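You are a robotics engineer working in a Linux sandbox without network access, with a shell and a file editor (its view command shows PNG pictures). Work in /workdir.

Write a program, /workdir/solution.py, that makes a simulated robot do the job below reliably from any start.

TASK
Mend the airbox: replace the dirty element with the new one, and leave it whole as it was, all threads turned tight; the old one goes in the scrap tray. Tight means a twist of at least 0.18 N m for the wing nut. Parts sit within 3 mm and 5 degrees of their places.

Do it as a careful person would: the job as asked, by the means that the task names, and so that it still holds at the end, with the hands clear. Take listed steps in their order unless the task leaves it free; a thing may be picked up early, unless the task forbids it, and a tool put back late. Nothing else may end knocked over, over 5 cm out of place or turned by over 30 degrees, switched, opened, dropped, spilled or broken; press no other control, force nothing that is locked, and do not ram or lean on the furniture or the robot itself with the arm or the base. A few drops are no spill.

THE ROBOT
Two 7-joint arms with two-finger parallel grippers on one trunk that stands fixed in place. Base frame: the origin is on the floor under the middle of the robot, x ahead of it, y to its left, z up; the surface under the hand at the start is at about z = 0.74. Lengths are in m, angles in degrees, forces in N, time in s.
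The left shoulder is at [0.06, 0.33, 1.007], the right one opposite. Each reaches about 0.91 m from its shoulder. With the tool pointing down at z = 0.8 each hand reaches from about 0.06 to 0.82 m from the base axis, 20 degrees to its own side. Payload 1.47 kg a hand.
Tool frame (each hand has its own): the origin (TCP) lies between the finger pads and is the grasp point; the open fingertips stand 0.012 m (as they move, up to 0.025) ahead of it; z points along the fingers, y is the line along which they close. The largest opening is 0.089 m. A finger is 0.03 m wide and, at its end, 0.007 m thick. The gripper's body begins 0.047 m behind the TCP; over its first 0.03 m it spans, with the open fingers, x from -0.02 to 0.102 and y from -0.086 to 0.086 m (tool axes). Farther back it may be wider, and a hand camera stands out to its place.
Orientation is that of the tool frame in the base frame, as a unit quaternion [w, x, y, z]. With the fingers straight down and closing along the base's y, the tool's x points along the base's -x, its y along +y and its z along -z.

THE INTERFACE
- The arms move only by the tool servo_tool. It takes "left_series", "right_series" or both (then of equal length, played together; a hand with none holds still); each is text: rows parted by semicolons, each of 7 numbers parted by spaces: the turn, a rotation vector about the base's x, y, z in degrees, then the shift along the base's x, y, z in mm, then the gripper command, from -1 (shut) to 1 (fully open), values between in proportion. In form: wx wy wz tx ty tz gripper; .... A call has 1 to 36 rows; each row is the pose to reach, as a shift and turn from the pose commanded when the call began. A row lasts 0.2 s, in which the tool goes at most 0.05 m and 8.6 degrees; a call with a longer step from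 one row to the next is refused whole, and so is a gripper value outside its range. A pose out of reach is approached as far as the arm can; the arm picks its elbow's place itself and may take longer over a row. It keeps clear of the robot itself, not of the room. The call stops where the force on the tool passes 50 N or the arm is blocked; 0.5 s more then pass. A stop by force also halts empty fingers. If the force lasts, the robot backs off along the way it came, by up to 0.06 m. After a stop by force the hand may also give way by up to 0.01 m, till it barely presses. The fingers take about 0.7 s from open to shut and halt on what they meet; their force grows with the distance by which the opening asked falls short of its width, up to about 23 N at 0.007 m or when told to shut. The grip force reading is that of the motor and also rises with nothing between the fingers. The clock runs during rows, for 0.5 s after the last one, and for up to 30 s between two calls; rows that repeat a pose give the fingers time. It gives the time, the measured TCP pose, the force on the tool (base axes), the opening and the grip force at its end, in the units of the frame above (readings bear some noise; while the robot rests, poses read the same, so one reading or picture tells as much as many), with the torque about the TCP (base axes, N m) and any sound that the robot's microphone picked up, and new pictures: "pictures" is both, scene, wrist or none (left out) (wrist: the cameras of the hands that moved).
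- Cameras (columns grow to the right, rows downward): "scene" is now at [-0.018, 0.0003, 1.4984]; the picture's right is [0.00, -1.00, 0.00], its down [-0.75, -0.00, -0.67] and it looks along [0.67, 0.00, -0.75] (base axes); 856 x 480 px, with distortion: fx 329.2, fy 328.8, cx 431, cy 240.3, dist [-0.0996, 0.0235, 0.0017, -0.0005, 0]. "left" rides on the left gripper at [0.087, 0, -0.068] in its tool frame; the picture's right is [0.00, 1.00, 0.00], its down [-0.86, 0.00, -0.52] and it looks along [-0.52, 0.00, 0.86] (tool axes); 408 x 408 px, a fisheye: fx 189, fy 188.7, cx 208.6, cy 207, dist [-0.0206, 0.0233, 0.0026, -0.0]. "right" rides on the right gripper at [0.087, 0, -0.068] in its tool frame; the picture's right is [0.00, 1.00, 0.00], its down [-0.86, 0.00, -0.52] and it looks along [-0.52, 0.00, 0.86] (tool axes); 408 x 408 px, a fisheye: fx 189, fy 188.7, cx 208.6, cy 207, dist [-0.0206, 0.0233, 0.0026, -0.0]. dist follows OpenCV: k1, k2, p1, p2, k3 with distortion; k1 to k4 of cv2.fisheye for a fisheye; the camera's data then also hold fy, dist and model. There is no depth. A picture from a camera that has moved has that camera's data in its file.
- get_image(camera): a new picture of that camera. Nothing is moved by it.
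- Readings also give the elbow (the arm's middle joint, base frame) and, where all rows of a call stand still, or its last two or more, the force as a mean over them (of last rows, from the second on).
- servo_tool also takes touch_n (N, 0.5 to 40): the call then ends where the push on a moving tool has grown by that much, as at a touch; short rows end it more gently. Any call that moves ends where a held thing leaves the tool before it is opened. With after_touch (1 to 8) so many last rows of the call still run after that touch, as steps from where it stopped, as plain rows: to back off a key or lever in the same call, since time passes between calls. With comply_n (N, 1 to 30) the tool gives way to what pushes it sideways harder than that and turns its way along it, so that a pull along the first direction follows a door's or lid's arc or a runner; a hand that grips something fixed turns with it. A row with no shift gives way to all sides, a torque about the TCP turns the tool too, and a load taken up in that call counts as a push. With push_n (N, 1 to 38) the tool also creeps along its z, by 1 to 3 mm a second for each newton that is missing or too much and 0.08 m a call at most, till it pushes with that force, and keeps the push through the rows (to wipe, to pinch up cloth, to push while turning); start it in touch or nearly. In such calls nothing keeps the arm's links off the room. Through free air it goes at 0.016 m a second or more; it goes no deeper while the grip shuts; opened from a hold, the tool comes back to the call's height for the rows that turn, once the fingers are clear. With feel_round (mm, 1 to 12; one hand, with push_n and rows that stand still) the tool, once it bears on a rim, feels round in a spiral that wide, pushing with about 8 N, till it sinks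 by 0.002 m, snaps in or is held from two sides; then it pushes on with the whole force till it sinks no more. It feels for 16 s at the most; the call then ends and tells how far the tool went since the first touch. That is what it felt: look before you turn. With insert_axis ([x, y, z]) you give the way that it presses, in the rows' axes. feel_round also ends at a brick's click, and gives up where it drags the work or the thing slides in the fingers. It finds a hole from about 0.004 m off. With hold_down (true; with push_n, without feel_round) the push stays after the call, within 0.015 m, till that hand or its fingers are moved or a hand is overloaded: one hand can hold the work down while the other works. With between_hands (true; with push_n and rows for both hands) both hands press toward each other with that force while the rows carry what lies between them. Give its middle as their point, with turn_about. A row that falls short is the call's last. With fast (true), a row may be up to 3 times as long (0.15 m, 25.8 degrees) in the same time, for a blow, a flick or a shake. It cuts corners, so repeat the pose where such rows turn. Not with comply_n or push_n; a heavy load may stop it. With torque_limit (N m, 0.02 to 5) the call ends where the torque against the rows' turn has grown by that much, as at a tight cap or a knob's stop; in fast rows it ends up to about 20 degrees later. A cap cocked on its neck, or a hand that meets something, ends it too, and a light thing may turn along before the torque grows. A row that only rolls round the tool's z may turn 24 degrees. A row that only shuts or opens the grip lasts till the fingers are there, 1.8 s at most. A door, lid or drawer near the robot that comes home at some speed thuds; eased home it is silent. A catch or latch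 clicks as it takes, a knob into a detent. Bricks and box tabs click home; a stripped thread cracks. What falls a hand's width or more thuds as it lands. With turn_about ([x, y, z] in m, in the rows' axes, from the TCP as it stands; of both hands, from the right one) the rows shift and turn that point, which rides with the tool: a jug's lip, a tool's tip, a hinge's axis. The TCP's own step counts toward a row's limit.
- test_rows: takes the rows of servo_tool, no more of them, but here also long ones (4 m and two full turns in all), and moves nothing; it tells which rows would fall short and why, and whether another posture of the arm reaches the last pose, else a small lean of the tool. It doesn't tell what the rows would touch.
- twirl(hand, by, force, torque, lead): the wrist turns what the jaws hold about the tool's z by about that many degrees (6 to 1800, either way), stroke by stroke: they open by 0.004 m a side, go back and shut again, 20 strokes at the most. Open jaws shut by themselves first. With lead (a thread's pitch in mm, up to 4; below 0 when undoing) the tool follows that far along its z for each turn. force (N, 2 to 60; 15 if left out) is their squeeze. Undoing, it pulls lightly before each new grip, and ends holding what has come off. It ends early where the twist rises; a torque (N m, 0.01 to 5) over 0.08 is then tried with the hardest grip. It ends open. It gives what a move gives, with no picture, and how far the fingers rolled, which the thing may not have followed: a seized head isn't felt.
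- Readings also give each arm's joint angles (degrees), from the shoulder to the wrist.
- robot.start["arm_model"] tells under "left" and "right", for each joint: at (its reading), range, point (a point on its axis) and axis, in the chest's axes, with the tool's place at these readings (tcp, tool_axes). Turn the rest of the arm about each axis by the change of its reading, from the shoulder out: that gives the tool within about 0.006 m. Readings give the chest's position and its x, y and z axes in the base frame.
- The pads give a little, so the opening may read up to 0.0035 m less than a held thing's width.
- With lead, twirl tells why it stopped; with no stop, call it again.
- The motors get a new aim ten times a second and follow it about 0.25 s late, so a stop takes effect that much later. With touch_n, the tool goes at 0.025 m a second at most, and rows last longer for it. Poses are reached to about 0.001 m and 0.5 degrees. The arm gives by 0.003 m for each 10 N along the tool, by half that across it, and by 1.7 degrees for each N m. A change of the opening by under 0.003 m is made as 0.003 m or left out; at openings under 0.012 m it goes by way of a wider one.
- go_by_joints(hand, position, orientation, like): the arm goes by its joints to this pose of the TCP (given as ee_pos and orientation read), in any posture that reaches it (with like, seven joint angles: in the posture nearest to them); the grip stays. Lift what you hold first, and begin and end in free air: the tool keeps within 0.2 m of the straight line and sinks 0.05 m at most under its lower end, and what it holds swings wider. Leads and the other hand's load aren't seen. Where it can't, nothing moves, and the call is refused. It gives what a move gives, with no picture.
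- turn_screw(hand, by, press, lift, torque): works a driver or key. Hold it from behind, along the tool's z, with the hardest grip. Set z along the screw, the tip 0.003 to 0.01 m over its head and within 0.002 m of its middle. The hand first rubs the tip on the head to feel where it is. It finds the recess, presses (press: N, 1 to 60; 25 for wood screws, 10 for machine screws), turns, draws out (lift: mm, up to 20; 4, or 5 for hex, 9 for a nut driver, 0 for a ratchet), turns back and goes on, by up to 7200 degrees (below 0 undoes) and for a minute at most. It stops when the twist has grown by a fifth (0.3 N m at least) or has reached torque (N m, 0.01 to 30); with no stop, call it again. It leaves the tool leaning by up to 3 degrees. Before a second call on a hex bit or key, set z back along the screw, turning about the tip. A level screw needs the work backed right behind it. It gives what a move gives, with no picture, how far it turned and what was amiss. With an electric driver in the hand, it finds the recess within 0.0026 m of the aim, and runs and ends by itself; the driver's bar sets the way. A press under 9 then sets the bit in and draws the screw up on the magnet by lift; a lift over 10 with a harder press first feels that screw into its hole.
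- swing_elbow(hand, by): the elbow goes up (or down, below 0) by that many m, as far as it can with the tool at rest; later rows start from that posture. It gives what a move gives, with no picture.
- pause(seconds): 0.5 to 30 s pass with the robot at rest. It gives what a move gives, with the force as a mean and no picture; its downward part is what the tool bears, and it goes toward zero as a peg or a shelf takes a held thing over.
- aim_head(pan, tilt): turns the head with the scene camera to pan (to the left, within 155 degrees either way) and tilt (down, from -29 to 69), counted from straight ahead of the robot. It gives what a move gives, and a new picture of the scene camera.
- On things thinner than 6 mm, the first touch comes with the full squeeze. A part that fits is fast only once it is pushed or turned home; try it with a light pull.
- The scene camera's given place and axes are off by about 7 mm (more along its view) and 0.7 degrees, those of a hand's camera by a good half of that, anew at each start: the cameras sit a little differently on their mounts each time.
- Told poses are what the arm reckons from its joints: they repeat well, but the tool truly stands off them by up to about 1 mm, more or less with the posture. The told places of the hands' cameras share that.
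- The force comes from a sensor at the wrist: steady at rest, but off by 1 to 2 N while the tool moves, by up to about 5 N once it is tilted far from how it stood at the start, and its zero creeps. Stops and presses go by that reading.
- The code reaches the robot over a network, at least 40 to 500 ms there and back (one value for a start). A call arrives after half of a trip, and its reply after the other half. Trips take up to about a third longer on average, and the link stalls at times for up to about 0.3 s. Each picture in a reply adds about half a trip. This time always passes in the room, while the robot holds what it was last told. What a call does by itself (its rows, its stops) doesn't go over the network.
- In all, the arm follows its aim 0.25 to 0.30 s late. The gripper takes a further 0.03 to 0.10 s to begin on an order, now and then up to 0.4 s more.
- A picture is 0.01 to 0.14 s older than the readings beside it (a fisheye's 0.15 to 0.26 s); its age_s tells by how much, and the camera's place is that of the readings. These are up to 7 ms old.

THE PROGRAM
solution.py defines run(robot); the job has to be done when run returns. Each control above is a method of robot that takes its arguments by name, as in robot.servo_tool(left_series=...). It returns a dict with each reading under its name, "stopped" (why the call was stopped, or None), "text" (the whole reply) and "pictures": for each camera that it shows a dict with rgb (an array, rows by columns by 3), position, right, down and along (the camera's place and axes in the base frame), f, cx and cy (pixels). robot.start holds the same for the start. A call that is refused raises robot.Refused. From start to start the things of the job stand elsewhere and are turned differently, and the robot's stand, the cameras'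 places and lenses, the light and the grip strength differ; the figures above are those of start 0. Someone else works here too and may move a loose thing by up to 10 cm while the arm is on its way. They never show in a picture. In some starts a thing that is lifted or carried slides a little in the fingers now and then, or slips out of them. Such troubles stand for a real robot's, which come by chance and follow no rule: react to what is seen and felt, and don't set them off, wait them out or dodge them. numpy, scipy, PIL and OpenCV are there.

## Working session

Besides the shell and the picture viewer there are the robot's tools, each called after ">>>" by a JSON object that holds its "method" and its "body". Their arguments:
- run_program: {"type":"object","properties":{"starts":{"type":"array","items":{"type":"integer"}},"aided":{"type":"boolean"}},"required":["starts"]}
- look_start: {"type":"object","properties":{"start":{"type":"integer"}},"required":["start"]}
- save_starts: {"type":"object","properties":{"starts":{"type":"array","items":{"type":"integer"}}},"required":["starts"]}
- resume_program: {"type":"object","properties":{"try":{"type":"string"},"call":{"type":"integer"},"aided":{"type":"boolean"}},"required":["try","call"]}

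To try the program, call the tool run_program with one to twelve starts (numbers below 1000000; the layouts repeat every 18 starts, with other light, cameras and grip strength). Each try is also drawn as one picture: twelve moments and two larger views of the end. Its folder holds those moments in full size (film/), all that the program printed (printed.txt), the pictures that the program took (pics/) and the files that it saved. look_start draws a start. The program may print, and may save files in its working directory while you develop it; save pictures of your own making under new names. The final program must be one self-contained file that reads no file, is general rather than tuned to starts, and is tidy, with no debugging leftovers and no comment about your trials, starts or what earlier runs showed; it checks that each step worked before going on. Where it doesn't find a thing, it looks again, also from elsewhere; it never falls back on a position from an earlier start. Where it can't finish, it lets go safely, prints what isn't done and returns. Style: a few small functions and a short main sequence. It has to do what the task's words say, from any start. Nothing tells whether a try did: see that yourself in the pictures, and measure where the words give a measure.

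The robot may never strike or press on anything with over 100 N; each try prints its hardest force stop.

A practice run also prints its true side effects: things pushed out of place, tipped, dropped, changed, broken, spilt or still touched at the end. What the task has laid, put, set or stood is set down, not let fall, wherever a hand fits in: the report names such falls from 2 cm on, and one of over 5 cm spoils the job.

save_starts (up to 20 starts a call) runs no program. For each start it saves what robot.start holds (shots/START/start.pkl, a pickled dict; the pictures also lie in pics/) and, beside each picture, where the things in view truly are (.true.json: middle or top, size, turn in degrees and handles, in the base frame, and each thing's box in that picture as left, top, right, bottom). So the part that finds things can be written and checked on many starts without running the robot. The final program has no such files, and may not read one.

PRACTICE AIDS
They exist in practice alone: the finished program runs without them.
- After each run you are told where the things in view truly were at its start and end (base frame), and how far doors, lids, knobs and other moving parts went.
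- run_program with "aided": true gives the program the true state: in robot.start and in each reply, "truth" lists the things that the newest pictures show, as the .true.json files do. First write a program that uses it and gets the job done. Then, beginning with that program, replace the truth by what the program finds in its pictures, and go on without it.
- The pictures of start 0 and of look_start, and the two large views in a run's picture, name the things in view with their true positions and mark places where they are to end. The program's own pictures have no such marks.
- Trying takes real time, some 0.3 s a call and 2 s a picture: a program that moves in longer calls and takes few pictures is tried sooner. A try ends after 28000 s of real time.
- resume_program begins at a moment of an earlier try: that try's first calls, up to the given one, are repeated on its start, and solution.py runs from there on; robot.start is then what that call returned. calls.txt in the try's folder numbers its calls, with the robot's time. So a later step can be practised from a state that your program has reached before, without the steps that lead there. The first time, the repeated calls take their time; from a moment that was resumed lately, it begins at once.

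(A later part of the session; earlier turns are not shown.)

>>> {"method": "run_program", "body": {"starts": [0,1,2,3,5,6,7,8], "aided": true}}

```text
start 0: the program ran to its end; ended at 476 s after 281 calls; force stops 0; side effects: none; picture: runs/011_start0/film.png
truly, at the start (base frame, m): new element middle [0.581, 0.298, 0.764], turned -45.0 degrees; airbox lid middle [0.675, 0.05, 0.839], turned -90.0 degrees; wing nut middle [0.675, 0.05, 0.861], turned -90.0 degrees; dirty element middle [0.675, 0.05, 0.808], turned -90.0 degrees; scrap tray top [0.695, -0.21, 0.744], turned -90.0 degrees; scrap tray middle [0.695, -0.21, 0.755], turned -90.0 degrees
truly, at the end (base frame, m): new element middle [0.675, 0.049, 0.808], turned -43.0 degrees; airbox lid middle [0.674, 0.05, 0.839], turned -89.0 degrees; wing nut middle [0.675, 0.05, 0.861], turned -39.0 degrees; dirty element middle [0.695, -0.21, 0.768], turned -87.0 degrees; scrap tray top [0.695, -0.21, 0.744], turned -90.0 degrees
 yaw 240 op 0.0497 F [0.5 0.1 0.5] Tz 0.01 elb 1.1061 J7 107.3   
436 l [0.6751 0.0511 0.8798] yaw 240 op 0.0381 F [-0.5  0.2  0.5] Tz 0.01 elb 1.1061 J7 107.2   
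438 l [0.675  0.0511 0.8793] yaw 60 op 0.0381 F [-0.3  0.   0.3] Tz -0.02 elb 1.085 J7 -70.9   
440 l [0.6751 0.0511 0.8794] yaw 60 op 0.0497 F [0.  0.  0.1] Tz 0.02 elb 1.085 J7 -70.9   
442 l [0.676  0.0513 0.8799] yaw 240 op 0.0497 F [-0.1  0.3  0.5] Tz 0.01 elb 1.1079 J7 106.9   
444 l [0.6752 0.0511 0.8801] yaw 240 op 0.0381 F [-0.2  0.1  2.8] Tz 0.02 elb 1.1089 J7 107.0   
447 l [0.6749 0.0506 0.8797] yaw 60 op 0.0381 F [-2.5  1.5  4. ] Tz 0.05 elb 1.0868 J7 -71.0   
448 l [0.6747 0.0509 0.8796] yaw 60 op 0.0497 F [0.3 0.  0.1] Tz 0.02 elb 1.087 J7 -71.2   
450 l [0.6751 0.0511 0.8785] yaw 240 op 0.0497 F [-0.4  0.4  0.2] Tz 0.02 elb 1.1101 J7 106.9   
452 l [0.675  0.0508 0.8787] yaw 240 op 0.0381 F [-0.2  0.   0.3] Tz 0.0 elb 1.11 J7 107.0   
455 l [0.6752 0.0511 0.8783] yaw 64 op 0.0374 F [ 0.  -0.1  0.5] Tz -0.11 elb 1.0878 J7 -67.3  stopped in row 8 (left hand): the torque grew by the amount asked; the commanded pose is n 
456 l [0.6753 0.0511 0.8784] yaw 65 op 0.0497 F [0.3 0.  0.4] Tz 0.02 elb 1.0879 J7 -66.7   
458 l [0.6742 0.0502 0.9048] yaw 65 op 0.0497 F [ 0.2 -0.3  0.3] Tz 0.0 elb 1.0981 J7 -67.6   
SEE nut on lid ([0.675, 0.05, 0.861], -26.0, 0)
hand yaw 64.5209720849644
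461 l [0.6755 0.0495 0.9055] yaw 154 op 0.0497 F [ 0.1 -0.3  0.2] Tz 0.01 elb 1.107 J7 20.5   
462 l [0.6754 0.0494 0.8875] yaw 154 op 0.0497 F [ 0.2 -0.3  0.3] Tz 0.02 elb 1.102 J7 21.3   
463 l [0.6758 0.0505 0.8871] yaw 154 op 0.0038 F [2.  1.4 0.4] Tz 0.13 elb 1.102 J7 21.4   
464 l [0.6758 0.0504 0.8871] yaw 151 op 0.0038 F [1.9 2.1 0.6] Tz 0.19 elb 1.101 J7 19.0   
465 l [0.6758 0.0503 0.8871] yaw 149 op 0.0046 F [-1.4  4.   1.3] Tz 0.26 elb 1.1008 J7 16.2   
466 l [0.6758 0.0503 0.8871] yaw 146 op 0.0046 F [0.7 1.9 0.6] Tz 0.41 elb 1.1001 J7 13.2   
467 l [0.6757 0.0502 0.8871] yaw 142 op 0.0046 F [-1.6  4.2  1.6] Tz 0.41 elb 1.1001 J7 10.1   
468 l [0.6758 0.0502 0.8871] yaw 140 op 0.0046 F [-0.7  2.4  1.1] Tz 0.56 elb 1.099 J7 7.4   
469 l [0.6754 0.0495 0.8874] yaw 139 op 0.05 F [ 0.4 -0.2  0.4] Tz 0.0 elb 1.0999 J7 6.8   
470 l [0.675  0.0498 0.9301] yaw 139 op 0.05 F [ 0.3 -0.1  0.6] Tz 0.01 elb 1.0972 J7 6.2   
472 l [0.6748 0.0508 0.9368] yaw 139 op 0.05 F [ 0.  -0.1  0.3] Tz 0.01 elb 1.0999 J7 5.8   
476 l [0.3294 0.4702 1.0297] yaw 40 op 0.0889 F [ 0.3 -0.2  0.6] Tz 0.01 elb 1.0122 J7 -96.3

start 1: the program ran to its end; ended at 707 s after 446 calls; force stops 5, the hardest at 50 N; side effects: none; picture: runs/011_start1/film.png
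truly, at the start (base frame, m): new element middle [0.628, 0.079, 0.764], turned -70.0 degrees; airbox lid middle [0.625, -0.1, 0.839], turned -90.0 degrees; wing nut middle [0.625, -0.1, 0.861], turned -90.0 degrees; dirty element middle [0.625, -0.1, 0.808], turned -90.0 degrees; scrap tray top [0.645, -0.36, 0.744], turned -90.0 degrees
truly, at the end (base frame, m): new element middle [0.635, -0.097, 0.859], turned -64.0 degrees; airbox lid middle [0.625, -0.1, 0.839], turned -91.0 degrees; wing nut middle [0.625, -0.1, 0.863], turned -45.0 degrees; dirty element middle [0.624, -0.101, 0.808], turned -93.0 degrees; scrap tray top [0.645, -0.36, 0.744], turned -90.0 degrees; scrap tray middle [0.645, -0.36, 0.755], turned -90.0 degrees
0041 F [-0.1  0.   0. ] Tz 0.01 elb 1.216 J7 -10.3   
676 r [ 0.6246 -0.0998  0.8883] yaw -165 op 0.0041 F [0.2 0.1 0. ] Tz 0.01 elb 1.2152 J7 -7.3   
677 r [ 0.6246 -0.0998  0.8883] yaw -168 op 0.0041 F [-0.1  0.4  0.1] Tz -0.01 elb 1.2131 J7 -5.3   
678 r [ 0.6246 -0.0998  0.8883] yaw -171 op 0.0041 F [-0.2  0.5  0. ] Tz 0.01 elb 1.2131 J7 -2.6   
679 r [ 0.6246 -0.0998  0.8883] yaw -174 op 0.0041 F [ 0.2  0.3 -0.2] Tz 0.01 elb 1.2131 J7 0.2   
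680 r [ 0.6246 -0.0998  0.8882] yaw -177 op 0.0041 F [ 0.2  0.4 -0.1] Tz 0.01 elb 1.212 J7 3.0   
681 r [ 0.6246 -0.0998  0.8882] yaw -180 op 0.0041 F [-0.2  0.5  0. ] Tz 0.0 elb 1.212 J7 6.0   
682 r [ 0.6246 -0.0998  0.8882] yaw -183 op 0.0041 F [-0.2  0.4  0. ] Tz 0.01 elb 1.2109 J7 8.7   
683 r [ 0.6246 -0.0997  0.8882] yaw -186 op 0.0041 F [0.  0.4 0. ] Tz 0.0 elb 1.211 J7 11.3   
684 r [ 0.6246 -0.0997  0.8882] yaw -189 op 0.0041 F [0.3 0.  0.3] Tz 0.01 elb 1.211 J7 14.3   
685 r [ 0.6246 -0.0996  0.8882] yaw -192 op 0.0041 F [0.8 0.7 0. ] Tz 0.01 elb 1.2092 J7 17.5   
686 r [ 0.6246 -0.0996  0.8882] yaw -195 op 0.0041 F [0.  0.6 0. ] Tz 0.0 elb 1.2092 J7 20.3   
687 r [ 0.6246 -0.0996  0.8882] yaw -198 op 0.0041 F [ 0.   0.6 -0.2] Tz 0.01 elb 1.209 J7 23.0   
688 r [ 0.6246 -0.0996  0.8882] yaw -201 op 0.0041 F [ 0.2  0.3 -0.1] Tz 0.01 elb 1.2081 J7 26.0   
689 r [ 0.6246 -0.0996  0.8882] yaw -204 op 0.0041 F [-0.1  0.2 -0.1] Tz 0.02 elb 1.2079 J7 28.6   
690 r [ 0.6246 -0.0996  0.8882] yaw -207 op 0.0041 F [0.  0.3 0. ] Tz 0.01 elb 1.2071 J7 31.4   
691 r [ 0.6247 -0.0996  0.8881] yaw -210 op 0.0041 F [0.  0.4 0.2] Tz 0.0 elb 1.207 J7 34.4   
692 r [ 0.6247 -0.0996  0.8881] yaw -213 op 0.0041 F [0.4 0.4 0.3] Tz 0.01 elb 1.2059 J7 37.1   
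693 r [ 0.6247 -0.0995  0.8881] yaw -216 op 0.0041 F [0.  0.4 0.4] Tz 0.01 elb 1.2039 J7 39.2   
694 r [ 0.6247 -0.0996  0.8881] yaw -219 op 0.0041 F [ 0.5  0.1 -0.1] Tz 0.0 elb 1.203 J7 41.9   
695 r [ 0.6247 -0.0996  0.8881] yaw -222 op 0.0041 F [ 0.3  0.6 -0.2] Tz 0.01 elb 1.203 J7 44.9   
696 r [ 0.6247 -0.0996  0.8881] yaw -225 op 0.0041 F [0.2 0.1 0.2] Tz 0.01 elb 1.2021 J7 47.4   
698 r [ 0.6247 -0.0996  0.8881] yaw -225 op 0.05 F [0.2 0.  0.1] Tz -0.02 elb 1.2021 J7 47.4   
699 r [ 0.6244 -0.1006  0.9503] yaw -225 op 0.05 F [0.2 0.2 0.1] Tz -0.02 elb 1.218 J7 49.7   
701 r [ 0.6246 -0.1006  0.9599] yaw -225 op 0.05 F [ 0.1  0.2 -0.1] Tz -0.02 elb 1.2179 J7 50.3   
707 r [ 0.3303 -0.4696  1.0304] yaw -40 op 0.0888 F [ 0.1  0.4 -0.1] Tz -0.02 elb 1.1471 J7 -118.2

start 2: the program ran to its end; ended at 541 s after 305 calls; force stops 0; side effects: none; picture: runs/011_start2/film.png
truly, at the start (base frame, m): new element middle [0.621, 0.195, 0.764], turned -143.0 degrees; airbox lid middle [0.575, 0.0, 0.839], turned -90.0 degrees; wing nut middle [0.575, 0.0, 0.861], turned -90.0 degrees; dirty element middle [0.575, 0.0, 0.808], turned -90.0 degrees; scrap tray top [0.595, -0.26, 0.744], turned -90.0 degrees; scrap tray middle [0.595, -0.26, 0.755], turned -90.0 degrees
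truly, at the end (base frame, m): new element middle [0.575, 0.0, 0.808], turned -143.0 degrees; airbox lid middle [0.574, 0.0, 0.839], turned -89.0 degrees; wing nut middle [0.575, 0.0, 0.861], turned -52.0 degrees; dirty element middle [0.595, -0.26, 0.768], turned -89.0 degrees; scrap tray top [0.595, -0.26, 0.744], turned -90.0 degrees; scrap tray middle [0.595, -0.26, 0.755], turned -90.0 degrees
41 F [ 0.3 -3.   0.1] Tz 0.02 elb 1.157 J7 66.0   
511 l [ 5.752e-01 -4.000e-04  8.883e-01] yaw 182 op 0.0041 F [ 0.  -2.6  0.2] Tz 0.02 elb 1.1559 J7 63.0   
512 l [ 5.752e-01 -5.000e-04  8.883e-01] yaw 179 op 0.0041 F [-0.1 -2.8  0.2] Tz 0.01 elb 1.1551 J7 60.2   
514 l [ 5.752e-01 -5.000e-04  8.883e-01] yaw 176 op 0.0041 F [ 0.2 -3.1  0.1] Tz 0.03 elb 1.1538 J7 57.6   
515 l [ 5.752e-01 -5.000e-04  8.883e-01] yaw 173 op 0.0041 F [ 0.4 -3.2 -0.1] Tz 0.03 elb 1.1532 J7 54.6   
516 l [ 5.752e-01 -5.000e-04  8.883e-01] yaw 170 op 0.0041 F [ 0.5 -3.2  0.3] Tz 0.04 elb 1.1519 J7 51.7   
517 l [ 5.752e-01 -5.000e-04  8.883e-01] yaw 167 op 0.0041 F [ 0.6 -3.2  0.3] Tz 0.03 elb 1.151 J7 48.9   
518 l [ 5.752e-01 -6.000e-04  8.883e-01] yaw 164 op 0.0041 F [-0.2 -2.4  0. ] Tz 0.03 elb 1.15 J7 46.0   
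519 l [ 5.752e-01 -7.000e-04  8.883e-01] yaw 161 op 0.0041 F [ 0.3 -3.1  0.1] Tz 0.05 elb 1.15 J7 43.2   
520 l [ 5.752e-01 -6.000e-04  8.883e-01] yaw 158 op 0.0041 F [ 0.5 -2.9  0.2] Tz 0.03 elb 1.1479 J7 40.1   
521 l [ 5.751e-01 -7.000e-04  8.883e-01] yaw 155 op 0.0041 F [-0.4 -2.6  0. ] Tz 0.02 elb 1.1479 J7 37.3   
522 l [ 5.751e-01 -7.000e-04  8.883e-01] yaw 152 op 0.0041 F [-0.2 -2.9  0.1] Tz 0.03 elb 1.1471 J7 34.4   
523 l [ 5.751e-01 -6.000e-04  8.882e-01] yaw 149 op 0.0041 F [ 0.2 -3.1  0.2] Tz 0.03 elb 1.1459 J7 31.5   
524 l [ 5.751e-01 -6.000e-04  8.882e-01] yaw 146 op 0.0041 F [ 0.1 -3.1  0.3] Tz 0.02 elb 1.145 J7 28.8   
526 l [ 5.750e-01 -7.000e-04  8.882e-01] yaw 143 op 0.0041 F [-0.1 -2.9  0.1] Tz 0.03 elb 1.1441 J7 25.8   
527 l [ 5.751e-01 -7.000e-04  8.882e-01] yaw 140 op 0.0041 F [ 0.5 -3.6  0.1] Tz 0.02 elb 1.1431 J7 23.1   
528 l [ 5.751e-01 -7.000e-04  8.882e-01] yaw 137 op 0.0041 F [ 0.4 -3.6  0.1] Tz 0.03 elb 1.142 J7 20.2   
529 l [ 5.750e-01 -7.000e-04  8.882e-01] yaw 134 op 0.0041 F [ 0.8 -4.8  0.1] Tz 0.08 elb 1.141 J7 17.1   
530 l [ 5.750e-01 -6.000e-04  8.882e-01] yaw 131 op 0.0041 F [ 0.  -4.1 -0.1] Tz 0.13 elb 1.14 J7 14.3   
531 l [ 5.751e-01 -6.000e-04  8.882e-01] yaw 128 op 0.0041 F [-0.6 -3.6  0.3] Tz 0.23 elb 1.1389 J7 11.4   
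533 l [ 5.755e-01 -1.000e-04  8.881e-01] yaw 128 op 0.0499 F [-0.2  0.2  0.3] Tz 0.0 elb 1.1389 J7 11.5   
535 l [5.748e-01 2.000e-04 9.500e-01] yaw 128 op 0.0499 F [-0.3  0.   0.3] Tz 0.01 elb 1.159 J7 8.9   
536 l [5.749e-01 1.000e-04 9.601e-01] yaw 128 op 0.0499 F [-0.3  0.1  0.2] Tz 0.0 elb 1.162 J7 8.5   
541 l [0.3301 0.4703 1.0304] yaw 40 op 0.0887 F [-0.1  0.1  0.3] Tz 0.0 elb 1.0321 J7 -99.8

start 3: the program ran to its end; ended at 482 s after 305 calls; force stops 0; side effects: none; picture: runs/011_start3/film.png
truly, at the start (base frame, m): new element middle [0.702, 0.337, 0.764], turned 47.0 degrees; airbox lid middle [0.575, 0.1, 0.839], turned -90.0 degrees; wing nut middle [0.575, 0.1, 0.861], turned -90.0 degrees; dirty element middle [0.575, 0.1, 0.808], turned -90.0 degrees; scrap tray top [0.595, -0.16, 0.744], turned -90.0 degrees; scrap tray middle [0.595, -0.16, 0.755], turned -90.0 degrees; leaflet middle [0.857, -0.012, 0.873], turned -101.0 degrees
truly, at the end (base frame, m): new element middle [0.575, 0.1, 0.808], turned 46.0 degrees; airbox lid middle [0.576, 0.1, 0.839], turned -90.0 degrees; wing nut middle [0.575, 0.1, 0.861], turned -53.0 degrees; dirty element middle [0.595, -0.16, 0.768], turned -89.0 degrees; scrap tray top [0.595, -0.16, 0.744], turned -90.0 degrees
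785] yaw 59 op 0.0495 F [ 0.1  0.  -0.1] Tz 0.01 elb 1.1459 J7 -60.1   
451 l [0.5745 0.1014 0.8783] yaw 239 op 0.0495 F [ 0.  -0.3  0.1] Tz 0.0 elb 1.216 J7 107.1   
452 l [0.5756 0.1017 0.8784] yaw 239 op 0.0375 F [ 2.5 -1.4 -0.2] Tz 0.01 elb 1.215 J7 106.8   
455 l [0.574  0.0988 0.878 ] yaw 59 op 0.0375 F [ 0.3 -4.5 -0.2] Tz 0.03 elb 1.1459 J7 -60.2   
457 l [0.5739 0.0988 0.878 ] yaw 59 op 0.0495 F [-0.1  0.3  0. ] Tz 0.0 elb 1.1459 J7 -60.2   
459 l [0.5746 0.1026 0.8782] yaw 240 op 0.0495 F [-0.2 -0.2  0.1] Tz 0.01 elb 1.216 J7 107.0   
460 l [0.5758 0.1017 0.8779] yaw 240 op 0.0375 F [ 3.7 -2.1  0.1] Tz 0.0 elb 1.215 J7 106.9   
461 l [0.5754 0.1009 0.8783] yaw 226 op 0.0375 F [-0.9  0.5  1.2] Tz -0.03 elb 1.2081 J7 95.0  stopped in row 3 (left hand): the torque grew by the amount asked; the commanded pose is n 
462 l [0.5753 0.1008 0.8783] yaw 226 op 0.05 F [-0.1 -0.2 -0.2] Tz 0.0 elb 1.2081 J7 94.5   
463 l [0.5759 0.1004 0.9051] yaw 226 op 0.0505 F [-0.1 -0.1 -0.1] Tz 0.0 elb 1.2181 J7 94.1   
SEE nut on lid ([0.575, 0.1, 0.862], -31.0, 0)
hand yaw 225.5434786463004
467 l [0.5744 0.1    0.9049] yaw 149 op 0.0505 F [-0.2 -0.2 -0.3] Tz 0.0 elb 1.1858 J7 24.1   
468 l [0.5744 0.1006 0.8877] yaw 149 op 0.05 F [0.  0.  0.2] Tz 0.0 elb 1.1799 J7 24.6   
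469 l [0.5743 0.1004 0.8877] yaw 149 op 0.004 F [-0.4 -0.5  0.1] Tz -0.02 elb 1.1799 J7 24.5   
470 l [0.5743 0.1004 0.8877] yaw 146 op 0.004 F [-0.3 -0.4  0.1] Tz 0.03 elb 1.1788 J7 22.0   
470 l [0.5743 0.1005 0.8877] yaw 143 op 0.004 F [-0.5  0.   0.1] Tz 0.02 elb 1.178 J7 19.0   
471 l [0.5743 0.1005 0.8877] yaw 140 op 0.004 F [-0.2  0.4  0.3] Tz 0.11 elb 1.176 J7 16.2   
472 l [0.5743 0.1005 0.8877] yaw 137 op 0.004 F [-1.   0.4  0.2] Tz 0.19 elb 1.175 J7 13.5   
473 l [0.5743 0.1005 0.8877] yaw 135 op 0.004 F [-0.9  0.4  0.1] Tz 0.23 elb 1.174 J7 11.1   
474 l [0.5743 0.1005 0.8877] yaw 132 op 0.0045 F [-1.   0.2  0.1] Tz 0.29 elb 1.173 J7 8.2   
474 l [0.5744 0.1005 0.8877] yaw 129 op 0.0045 F [ 0.5 -1.   0. ] Tz 0.38 elb 1.1721 J7 5.5   
475 l [0.5744 0.1005 0.8877] yaw 126 op 0.0045 F [-1.2  1.2  0.8] Tz 0.44 elb 1.1701 J7 3.0   
476 l [0.5742 0.1002 0.8878] yaw 125 op 0.05 F [-0.1  0.1 -0.1] Tz 0.0 elb 1.1701 J7 2.0   
478 l [0.5742 0.1003 0.9501] yaw 125 op 0.05 F [0.  0.1 0. ] Tz 0.0 elb 1.1891 J7 -0.3   
479 l [0.5746 0.0997 0.9601] yaw 125 op 0.05 F [ 0.1  0.  -0.1] Tz 0.0 elb 1.192 J7 -0.7   
482 l [0.3295 0.4702 1.0296] yaw 40 op 0.0887 F [ 0.  -0.2  0.1] Tz 0.0 elb 1.0562 J7 -104.0

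start 5: the program ran to its end; ended at 490 s after 285 calls; force stops 0; side effects: none; picture: runs/011_start5/film.png
truly, at the start (base frame, m): new element middle [0.569, 0.103, 0.764], turned -56.0 degrees; airbox lid middle [0.575, -0.1, 0.839], turned -90.0 degrees; wing nut middle [0.575, -0.1, 0.861], turned -90.0 degrees; dirty element middle [0.575, -0.1, 0.808], turned -90.0 degrees; scrap tray top [0.595, -0.36, 0.744], turned -90.0 degrees; scrap tray middle [0.595, -0.36, 0.755], turned -90.0 degrees
truly, at the end (base frame, m): new element middle [0.574, -0.1, 0.808], turned -56.0 degrees; airbox lid middle [0.574, -0.1, 0.839], turned -92.0 degrees; wing nut middle [0.575, -0.1, 0.861], turned 8.0 degrees; dirty element middle [0.595, -0.361, 0.768], turned -90.0 degrees; scrap tray top [0.595, -0.36, 0.744], turned -90.0 degrees; scrap tray middle [0.595, -0.36, 0.755], turned -90.0 degrees
0.1 -0.1] Tz 0.0 elb 1.2389 J7 -116.0   
452 r [ 0.5753 -0.1009  0.8804] yaw -57 op 0.0128 F [9.4 5.  3. ] Tz 0.01 elb 1.2391 J7 -116.2   
455 r [ 0.5733 -0.0989  0.8794] yaw -237 op 0.0128 F [8.4 8.3 4.3] Tz 0.05 elb 1.1791 J7 48.6   
457 r [ 0.5733 -0.0987  0.8794] yaw -237 op 0.0496 F [-0.2 -0.5 -0.4] Tz 0.0 elb 1.1791 J7 48.7   
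459 r [ 0.5701 -0.1049  0.8741] yaw -58 op 0.0496 F [-0.2 -0.3  0. ] Tz 0.01 elb 1.2399 J7 -115.5   
460 r [ 0.5753 -0.1011  0.88  ] yaw -58 op 0.0128 F [10.1  4.5  3.4] Tz 0.01 elb 1.24 J7 -115.5   
464 r [ 0.5734 -0.0987  0.879 ] yaw -237 op 0.0128 F [8.2 8.4 4.5] Tz 0.05 elb 1.1809 J7 49.0   
465 r [ 0.5735 -0.0986  0.879 ] yaw -237 op 0.0496 F [-0.2 -0.3 -0.4] Tz 0.0 elb 1.1819 J7 49.1   
468 r [ 0.5704 -0.1047  0.8737] yaw -57 op 0.0496 F [ 0.1 -0.5 -0.2] Tz 0.0 elb 1.2401 J7 -115.7   
469 r [ 0.5754 -0.1013  0.8789] yaw -58 op 0.0128 F [10.7  5.2  2.5] Tz -0.02 elb 1.2409 J7 -115.3   
471 r [ 0.5719 -0.1015  0.8784] yaw -152 op 0.0128 F [-2.8  0.2  1.3] Tz -0.01 elb 1.2161 J7 -29.6  stopped in row 6 (right hand): the torque grew by the amount asked; the commanded pose is  
472 r [ 0.5727 -0.1016  0.8788] yaw -153 op 0.0499 F [-0.3 -0.6 -0.1] Tz 0.0 elb 1.2161 J7 -29.4   
473 r [ 0.5749 -0.0996  0.9047] yaw -153 op 0.0499 F [-0.2 -0.2 -0.4] Tz 0.0 elb 1.2212 J7 -27.3   
SEE nut on lid ([0.575, -0.1, 0.861], 19.0, 0)
hand yaw -152.59682851032562
475 r [ 0.5755 -0.1003  0.9047] yaw -161 op 0.0499 F [-0.2 -0.3 -0.2] Tz 0.0 elb 1.2181 J7 -19.6   
476 r [ 0.5749 -0.1002  0.8874] yaw -161 op 0.0499 F [-0.1 -0.5 -0.6] Tz 0.0 elb 1.2141 J7 -20.2   
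478 r [ 0.575  -0.0999  0.8877] yaw -161 op 0.0041 F [-0.2  0.8  0.6] Tz -0.02 elb 1.216 J7 -20.3   
478 r [ 0.575  -0.0999  0.8877] yaw -164 op 0.0041 F [ 0.5 -0.1  0.2] Tz 0.21 elb 1.212 J7 -18.4   
479 r [ 0.575  -0.0999  0.8877] yaw -167 op 0.0043 F [-2.3 -0.5  1.1] Tz 0.26 elb 1.2109 J7 -15.7   
480 r [ 0.575  -0.0999  0.8877] yaw -170 op 0.0043 F [ 1.6 -0.7 -0.2] Tz 0.39 elb 1.21 J7 -12.9   
481 r [ 0.575  -0.0999  0.8877] yaw -172 op 0.0043 F [-2.2 -0.8  1.6] Tz 0.44 elb 1.2088 J7 -10.5   
483 r [ 0.5751 -0.1     0.8877] yaw -173 op 0.0499 F [-0.1  0.  -0.3] Tz 0.0 elb 1.2088 J7 -9.6   
484 r [ 0.5752 -0.1008  0.9505] yaw -173 op 0.0499 F [ 0.  -0.2 -0.2] Tz 0.0 elb 1.223 J7 -7.0   
485 r [ 0.5753 -0.0998  0.9601] yaw -173 op 0.0499 F [-0.4  0.  -0.1] Tz 0.0 elb 1.226 J7 -6.5   
490 r [ 0.3292 -0.4703  1.0295] yaw -40 op 0.0887 F [ 0.1 -0.4 -0.4] Tz -0.01 elb 1.2759 J7 -174.4

start 6: the program ran to its end; ended at 659 s after 429 calls; force stops 3, the hardest at 50 N; side effects: none; picture: runs/011_start6/film.png
truly, at the start (base frame, m): new element middle [0.564, 0.325, 0.764], turned 38.0 degrees; airbox lid middle [0.675, 0.1, 0.839], turned -90.0 degrees; wing nut middle [0.675, 0.1, 0.861], turned -90.0 degrees; dirty element middle [0.675, 0.1, 0.808], turned -90.0 degrees; scrap tray top [0.695, -0.16, 0.744], turned -90.0 degrees
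truly, at the end (base frame, m): new element middle [0.678, 0.099, 0.859], turned 37.0 degrees; airbox lid middle [0.674, 0.1, 0.839], turned -89.0 degrees; wing nut middle [0.675, 0.1, 0.862], turned -17.0 degrees; dirty element middle [0.673, 0.1, 0.808], turned -88.0 degrees; scrap tray top [0.695, -0.16, 0.744], turned -90.0 degrees
  0. ] Tz 0.03 elb 1.1901 J7 72.9   
629 l [0.6752 0.0996 0.8879] yaw 226 op 0.004 F [ 1.3 -2.1 -0.2] Tz 0.01 elb 1.19 J7 70.2   
630 l [0.6752 0.0996 0.8879] yaw 223 op 0.004 F [ 0.3 -1.2  0. ] Tz 0.02 elb 1.1899 J7 67.1   
631 l [0.6752 0.0996 0.8879] yaw 220 op 0.004 F [ 0.2 -0.6 -0.5] Tz 0.02 elb 1.1901 J7 64.3   
632 l [0.6753 0.0995 0.8879] yaw 217 op 0.004 F [ 1.  -0.7 -0.4] Tz 0.03 elb 1.1881 J7 61.4   
633 l [0.6753 0.0996 0.8879] yaw 214 op 0.004 F [ 1.4 -1.5 -0.3] Tz 0.04 elb 1.1899 J7 58.7   
634 l [0.6754 0.0994 0.8879] yaw 211 op 0.004 F [ 1.9 -1.1  0.1] Tz 0.02 elb 1.1879 J7 55.9   
635 l [0.6752 0.0995 0.8879] yaw 208 op 0.004 F [ 3.6 -2.7 -0.4] Tz 0.04 elb 1.1901 J7 53.0   
636 l [0.6752 0.0996 0.8879] yaw 205 op 0.004 F [ 3.9 -3.  -0.2] Tz 0.03 elb 1.1902 J7 51.2   
637 l [0.6752 0.0996 0.8879] yaw 202 op 0.004 F [ 3.6 -2.4 -0.2] Tz 0.02 elb 1.1892 J7 48.4   
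638 l [0.6752 0.0995 0.8878] yaw 199 op 0.004 F [ 3.6 -2.8 -0.5] Tz 0.04 elb 1.1891 J7 45.7   
639 l [0.6752 0.0996 0.8878] yaw 196 op 0.004 F [ 3.5 -2.2 -0.4] Tz 0.04 elb 1.1889 J7 42.8   
640 l [0.6753 0.0995 0.8878] yaw 193 op 0.004 F [ 0.3 -1.8 -0.5] Tz 0.03 elb 1.1879 J7 39.7   
641 l [0.6752 0.0994 0.8878] yaw 190 op 0.004 F [ 4.  -3.  -0.3] Tz 0.03 elb 1.188 J7 37.0   
642 l [0.6753 0.0995 0.8878] yaw 187 op 0.004 F [ 3.1 -2.6  0. ] Tz 0.04 elb 1.1879 J7 34.1   
643 l [0.6752 0.0995 0.8878] yaw 184 op 0.004 F [ 4.8 -3.5 -0.3] Tz -0.01 elb 1.188 J7 31.2   
644 l [0.6752 0.0995 0.8878] yaw 181 op 0.004 F [ 3.9 -3.5 -0.4] Tz 0.03 elb 1.1879 J7 28.4   
645 l [0.6752 0.0995 0.8878] yaw 178 op 0.004 F [ 1.  -2.8 -0.3] Tz 0.02 elb 1.188 J7 25.8   
646 l [0.6753 0.0994 0.8878] yaw 175 op 0.004 F [ 1.1 -2.4 -0.2] Tz 0.05 elb 1.187 J7 22.9   
647 l [0.6752 0.0993 0.8878] yaw 172 op 0.004 F [ 3.6 -2.7 -0.3] Tz 0.03 elb 1.187 J7 20.4   
648 l [0.6752 0.0994 0.8878] yaw 169 op 0.004 F [ 4.  -3.2 -0.1] Tz 0.04 elb 1.187 J7 17.1   
649 l [0.6752 0.0994 0.8878] yaw 166 op 0.004 F [ 1.6 -2.8 -0.5] Tz 0.04 elb 1.187 J7 14.6   
650 l [0.6752 0.0994 0.8878] yaw 163 op 0.004 F [ 1.4 -2.7 -0.3] Tz 0.03 elb 1.187 J7 11.8   
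651 l [0.6749 0.1004 0.8873] yaw 163 op 0.0497 F [ 0.4 -0.1 -0.2] Tz 0.01 elb 1.187 J7 11.4   
653 l [0.6744 0.1001 0.9504] yaw 163 op 0.0497 F [ 0.   0.1 -0.3] Tz 0.01 elb 1.193 J7 10.2   
654 l [0.6748 0.0997 0.9603] yaw 163 op 0.0497 F [ 0.3  0.4 -0.4] Tz 0.01 elb 1.1911 J7 10.2   
658 l [0.3295 0.4706 1.0296] yaw 40 op 0.0884 F [ 0.9  0.3 -0.1] Tz 0.0 elb 1.2769 J7 -164.6

start 7: the program ran to its end; ended at 504 s after 280 calls; force stops 0; side effects: none; picture: runs/011_start7/film.png
truly, at the start (base frame, m): new element middle [0.594, 0.281, 0.764], turned -97.0 degrees; airbox lid middle [0.625, 0.05, 0.839], turned -90.0 degrees; wing nut middle [0.625, 0.05, 0.861], turned -90.0 degrees; dirty element middle [0.625, 0.05, 0.808], turned -90.0 degrees; scrap tray top [0.645, -0.21, 0.744], turned -90.0 degrees
truly, at the end (base frame, m): new element middle [0.626, 0.05, 0.808], turned -98.0 degrees; airbox lid middle [0.624, 0.05, 0.839], turned -89.0 degrees; wing nut middle [0.625, 0.05, 0.861], turned -38.0 degrees; dirty element middle [0.644, -0.21, 0.768], turned -90.0 degrees; scrap tray top [0.645, -0.21, 0.744], turned -90.0 degrees
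5 F [-0.1 -0.1  0.1] Tz 0.0 elb 1.1241 J7 -64.3   
461 l [0.6255 0.051  0.8804] yaw 240 op 0.0495 F [ 0.2  0.1 -0.1] Tz 0.0 elb 1.1731 J7 108.3   
463 l [0.6255 0.0505 0.8798] yaw 240 op 0.0376 F [-1.8  1.1  0.7] Tz -0.01 elb 1.172 J7 108.1   
466 l [0.6256 0.0504 0.8793] yaw 60 op 0.0376 F [-0.7 -0.1  0.1] Tz 0.0 elb 1.1218 J7 -64.1   
467 l [0.6257 0.0504 0.8794] yaw 60 op 0.0495 F [ 0.  -0.3  0.2] Tz 0.0 elb 1.1218 J7 -64.1   
469 l [0.6261 0.0502 0.8789] yaw 240 op 0.0495 F [0.3 0.5 0. ] Tz 0.0 elb 1.1699 J7 108.8   
471 l [0.6255 0.0501 0.8791] yaw 240 op 0.0376 F [-3.1  0.9  0.7] Tz 0.03 elb 1.1708 J7 108.7   
474 l [0.6257 0.0509 0.8787] yaw 60 op 0.0376 F [-0.6 -0.7  0.2] Tz 0.03 elb 1.1211 J7 -64.2   
475 l [0.6258 0.0509 0.8788] yaw 60 op 0.0495 F [ 0.  -0.4  0.2] Tz 0.0 elb 1.1211 J7 -64.2   
477 l [0.6259 0.0507 0.8789] yaw 240 op 0.0495 F [ 0.  -0.2  0.1] Tz 0.0 elb 1.1699 J7 108.8   
478 l [0.6256 0.0508 0.8793] yaw 240 op 0.0376 F [-1.6  1.   0.7] Tz 0.0 elb 1.1699 J7 108.6   
482 l [0.6253 0.0502 0.8789] yaw 62 op 0.0376 F [-1.   0.1  0. ] Tz -0.16 elb 1.12 J7 -61.6  stopped in row 8 (left hand): the torque grew by the amount asked; the commanded pose is n 
483 l [0.6254 0.0502 0.8789] yaw 63 op 0.0495 F [ 0.  -0.2  0.1] Tz 0.0 elb 1.121 J7 -60.8   
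484 l [0.6243 0.0499 0.9049] yaw 63 op 0.0495 F [ 0.  -0.4  0. ] Tz 0.0 elb 1.13 J7 -61.5   
SEE nut on lid ([0.625, 0.05, 0.861], -27.0, 0)
hand yaw 63.08729572574265
488 l [0.626  0.0501 0.9053] yaw 153 op 0.0495 F [-0.1 -0.2  0. ] Tz 0.0 elb 1.1517 J7 25.0   
489 l [0.6259 0.0505 0.8878] yaw 153 op 0.0495 F [-0.1 -0.1  0.1] Tz 0.0 elb 1.147 J7 25.5   
491 l [0.6258 0.0504 0.8879] yaw 153 op 0.004 F [-0.7  0.7  1.2] Tz 0.0 elb 1.147 J7 25.6   
492 l [0.6258 0.0504 0.8879] yaw 150 op 0.004 F [-0.2 -0.8  0. ] Tz 0.23 elb 1.1459 J7 23.1   
493 l [0.6258 0.0504 0.8879] yaw 147 op 0.0044 F [-0.4  0.2  1.1] Tz 0.29 elb 1.1449 J7 20.5   
494 l [0.6258 0.0504 0.8879] yaw 144 op 0.0044 F [ 0.6 -1.2  0. ] Tz 0.38 elb 1.1442 J7 17.6   
495 l [0.6259 0.0504 0.8879] yaw 142 op 0.0044 F [-0.1 -1.2  0.2] Tz 0.44 elb 1.1431 J7 15.0   
497 l [0.6258 0.0503 0.888 ] yaw 141 op 0.0495 F [ 0.  -0.1  0.2] Tz 0.0 elb 1.1431 J7 13.9   
498 l [0.6253 0.0501 0.9499] yaw 141 op 0.0495 F [ 0.1 -0.3  0.1] Tz 0.0 elb 1.161 J7 12.0   
500 l [0.6251 0.0504 0.9595] yaw 141 op 0.0495 F [ 0.  -0.2 -0.1] Tz 0.0 elb 1.1631 J7 11.6   
504 l [0.33   0.4699 1.0302] yaw 40 op 0.0884 F [-0.1 -0.4  0.2] Tz 0.01 elb 1.0549 J7 -103.9

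start 8: the program ran to its end; ended at 479 s after 296 calls; force stops 0; side effects: none; picture: runs/011_start8/film.png
truly, at the start (base frame, m): new element middle [0.729, 0.397, 0.764], turned -30.0 degrees; airbox lid middle [0.675, 0.1, 0.839], turned -90.0 degrees; wing nut middle [0.675, 0.1, 0.861], turned -90.0 degrees; dirty element middle [0.675, 0.1, 0.808], turned -90.0 degrees; scrap tray top [0.695, -0.16, 0.744], turned -90.0 degrees
truly, at the end (base frame, m): new element middle [0.676, 0.1, 0.808], turned -30.0 degrees; airbox lid middle [0.675, 0.099, 0.839], turned -89.0 degrees; wing nut middle [0.675, 0.1, 0.863], turned -102.0 degrees; dirty element middle [0.695, -0.162, 0.768], turned -91.0 degrees; scrap tray top [0.695, -0.16, 0.744], turned -90.0 degrees
   
453 l [0.6754 0.0991 0.8899] yaw 141 op 0.0038 F [-1.1 -2.9  3.4] Tz 0.02 elb 1.1151 J7 7.1   
453 l [0.6754 0.0991 0.8899] yaw 138 op 0.0038 F [-1.1 -2.7  3.3] Tz 0.02 elb 1.1151 J7 4.1   
454 l [0.6754 0.0991 0.8899] yaw 135 op 0.0038 F [-2.2 -2.1  3.3] Tz 0.03 elb 1.114 J7 1.6   
455 l [0.6754 0.099  0.8899] yaw 132 op 0.0038 F [-2.6 -1.8  3.1] Tz 0.02 elb 1.114 J7 -1.4   
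456 l [0.6754 0.0991 0.8899] yaw 129 op 0.0038 F [-1.6 -3.   3. ] Tz 0.03 elb 1.1131 J7 -4.6   
457 l [0.6754 0.099  0.8899] yaw 126 op 0.0038 F [-2.9 -2.2  3.2] Tz 0.02 elb 1.1131 J7 -7.3   
458 l [0.6753 0.0991 0.8899] yaw 123 op 0.0038 F [-1.4 -3.7  2.9] Tz 0.02 elb 1.1121 J7 -10.3   
459 l [0.6753 0.0991 0.8899] yaw 120 op 0.0038 F [-1.8 -2.8  2.8] Tz 0.02 elb 1.1119 J7 -13.4   
460 l [0.6753 0.0991 0.8899] yaw 117 op 0.0038 F [-1.5 -2.4  3.1] Tz 0.03 elb 1.111 J7 -16.3   
460 l [0.6753 0.0991 0.8899] yaw 114 op 0.0038 F [-1.3 -3.   2.9] Tz 0.02 elb 1.111 J7 -19.2   
461 l [0.6753 0.0991 0.8898] yaw 111 op 0.0038 F [-2.  -2.4  3.4] Tz 0.02 elb 1.11 J7 -22.3   
462 l [0.6753 0.099  0.8898] yaw 108 op 0.0038 F [-2.2 -2.3  3.4] Tz 0.02 elb 1.11 J7 -25.1   
463 l [0.6753 0.099  0.8898] yaw 105 op 0.0038 F [-2.1 -2.3  3.5] Tz 0.02 elb 1.1089 J7 -28.2   
464 l [0.6753 0.099  0.8898] yaw 102 op 0.0038 F [-2.4 -2.7  3.1] Tz 0.02 elb 1.1078 J7 -31.1   
465 l [0.6753 0.099  0.8898] yaw 99 op 0.0038 F [-1.5 -3.4  1.8] Tz 0.01 elb 1.1078 J7 -33.9   
466 l [0.6753 0.099  0.8898] yaw 96 op 0.0038 F [-1.6 -3.4  1.5] Tz 0.01 elb 1.1071 J7 -37.0   
466 l [0.6753 0.099  0.8898] yaw 93 op 0.0038 F [-1.4 -3.3  1.5] Tz 0.02 elb 1.1069 J7 -40.2   
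467 l [0.6753 0.099  0.8898] yaw 90 op 0.0038 F [-1.6 -2.6  1.6] Tz 0.01 elb 1.1072 J7 -42.7   
468 l [0.6753 0.099  0.8898] yaw 87 op 0.0038 F [-1.6 -2.9  1.4] Tz 0.01 elb 1.1061 J7 -45.8   
469 l [0.6753 0.099  0.8898] yaw 84 op 0.0038 F [-1.4 -3.6  1.4] Tz 0.01 elb 1.106 J7 -48.9   
470 l [0.6753 0.099  0.8898] yaw 81 op 0.0038 F [-1.3 -3.9  1.9] Tz 0.02 elb 1.1052 J7 -51.8   
471 l [0.6753 0.099  0.8897] yaw 78 op 0.0038 F [-1.3 -4.   1.7] Tz 0.02 elb 1.1052 J7 -54.7   
473 l [0.6756 0.0991 0.8894] yaw 78 op 0.0499 F [ 0.1 -0.2  0. ] Tz -0.01 elb 1.1051 J7 -54.6   
474 l [0.6753 0.1003 0.9495] yaw 78 op 0.0499 F [ 0.2 -0.5  0.1] Tz -0.02 elb 1.1259 J7 -56.9   
475 l [0.6752 0.1007 0.9592] yaw 78 op 0.0499 F [-0.2 -0.4 -0.2] Tz -0.02 elb 1.1288 J7 -57.6   
479 l [0.3303 0.4703 1.0299] yaw 40 op 0.089 F [ 0.  -0.5  0.1] Tz -0.01 elb 1.0642 J7 -105.3
```

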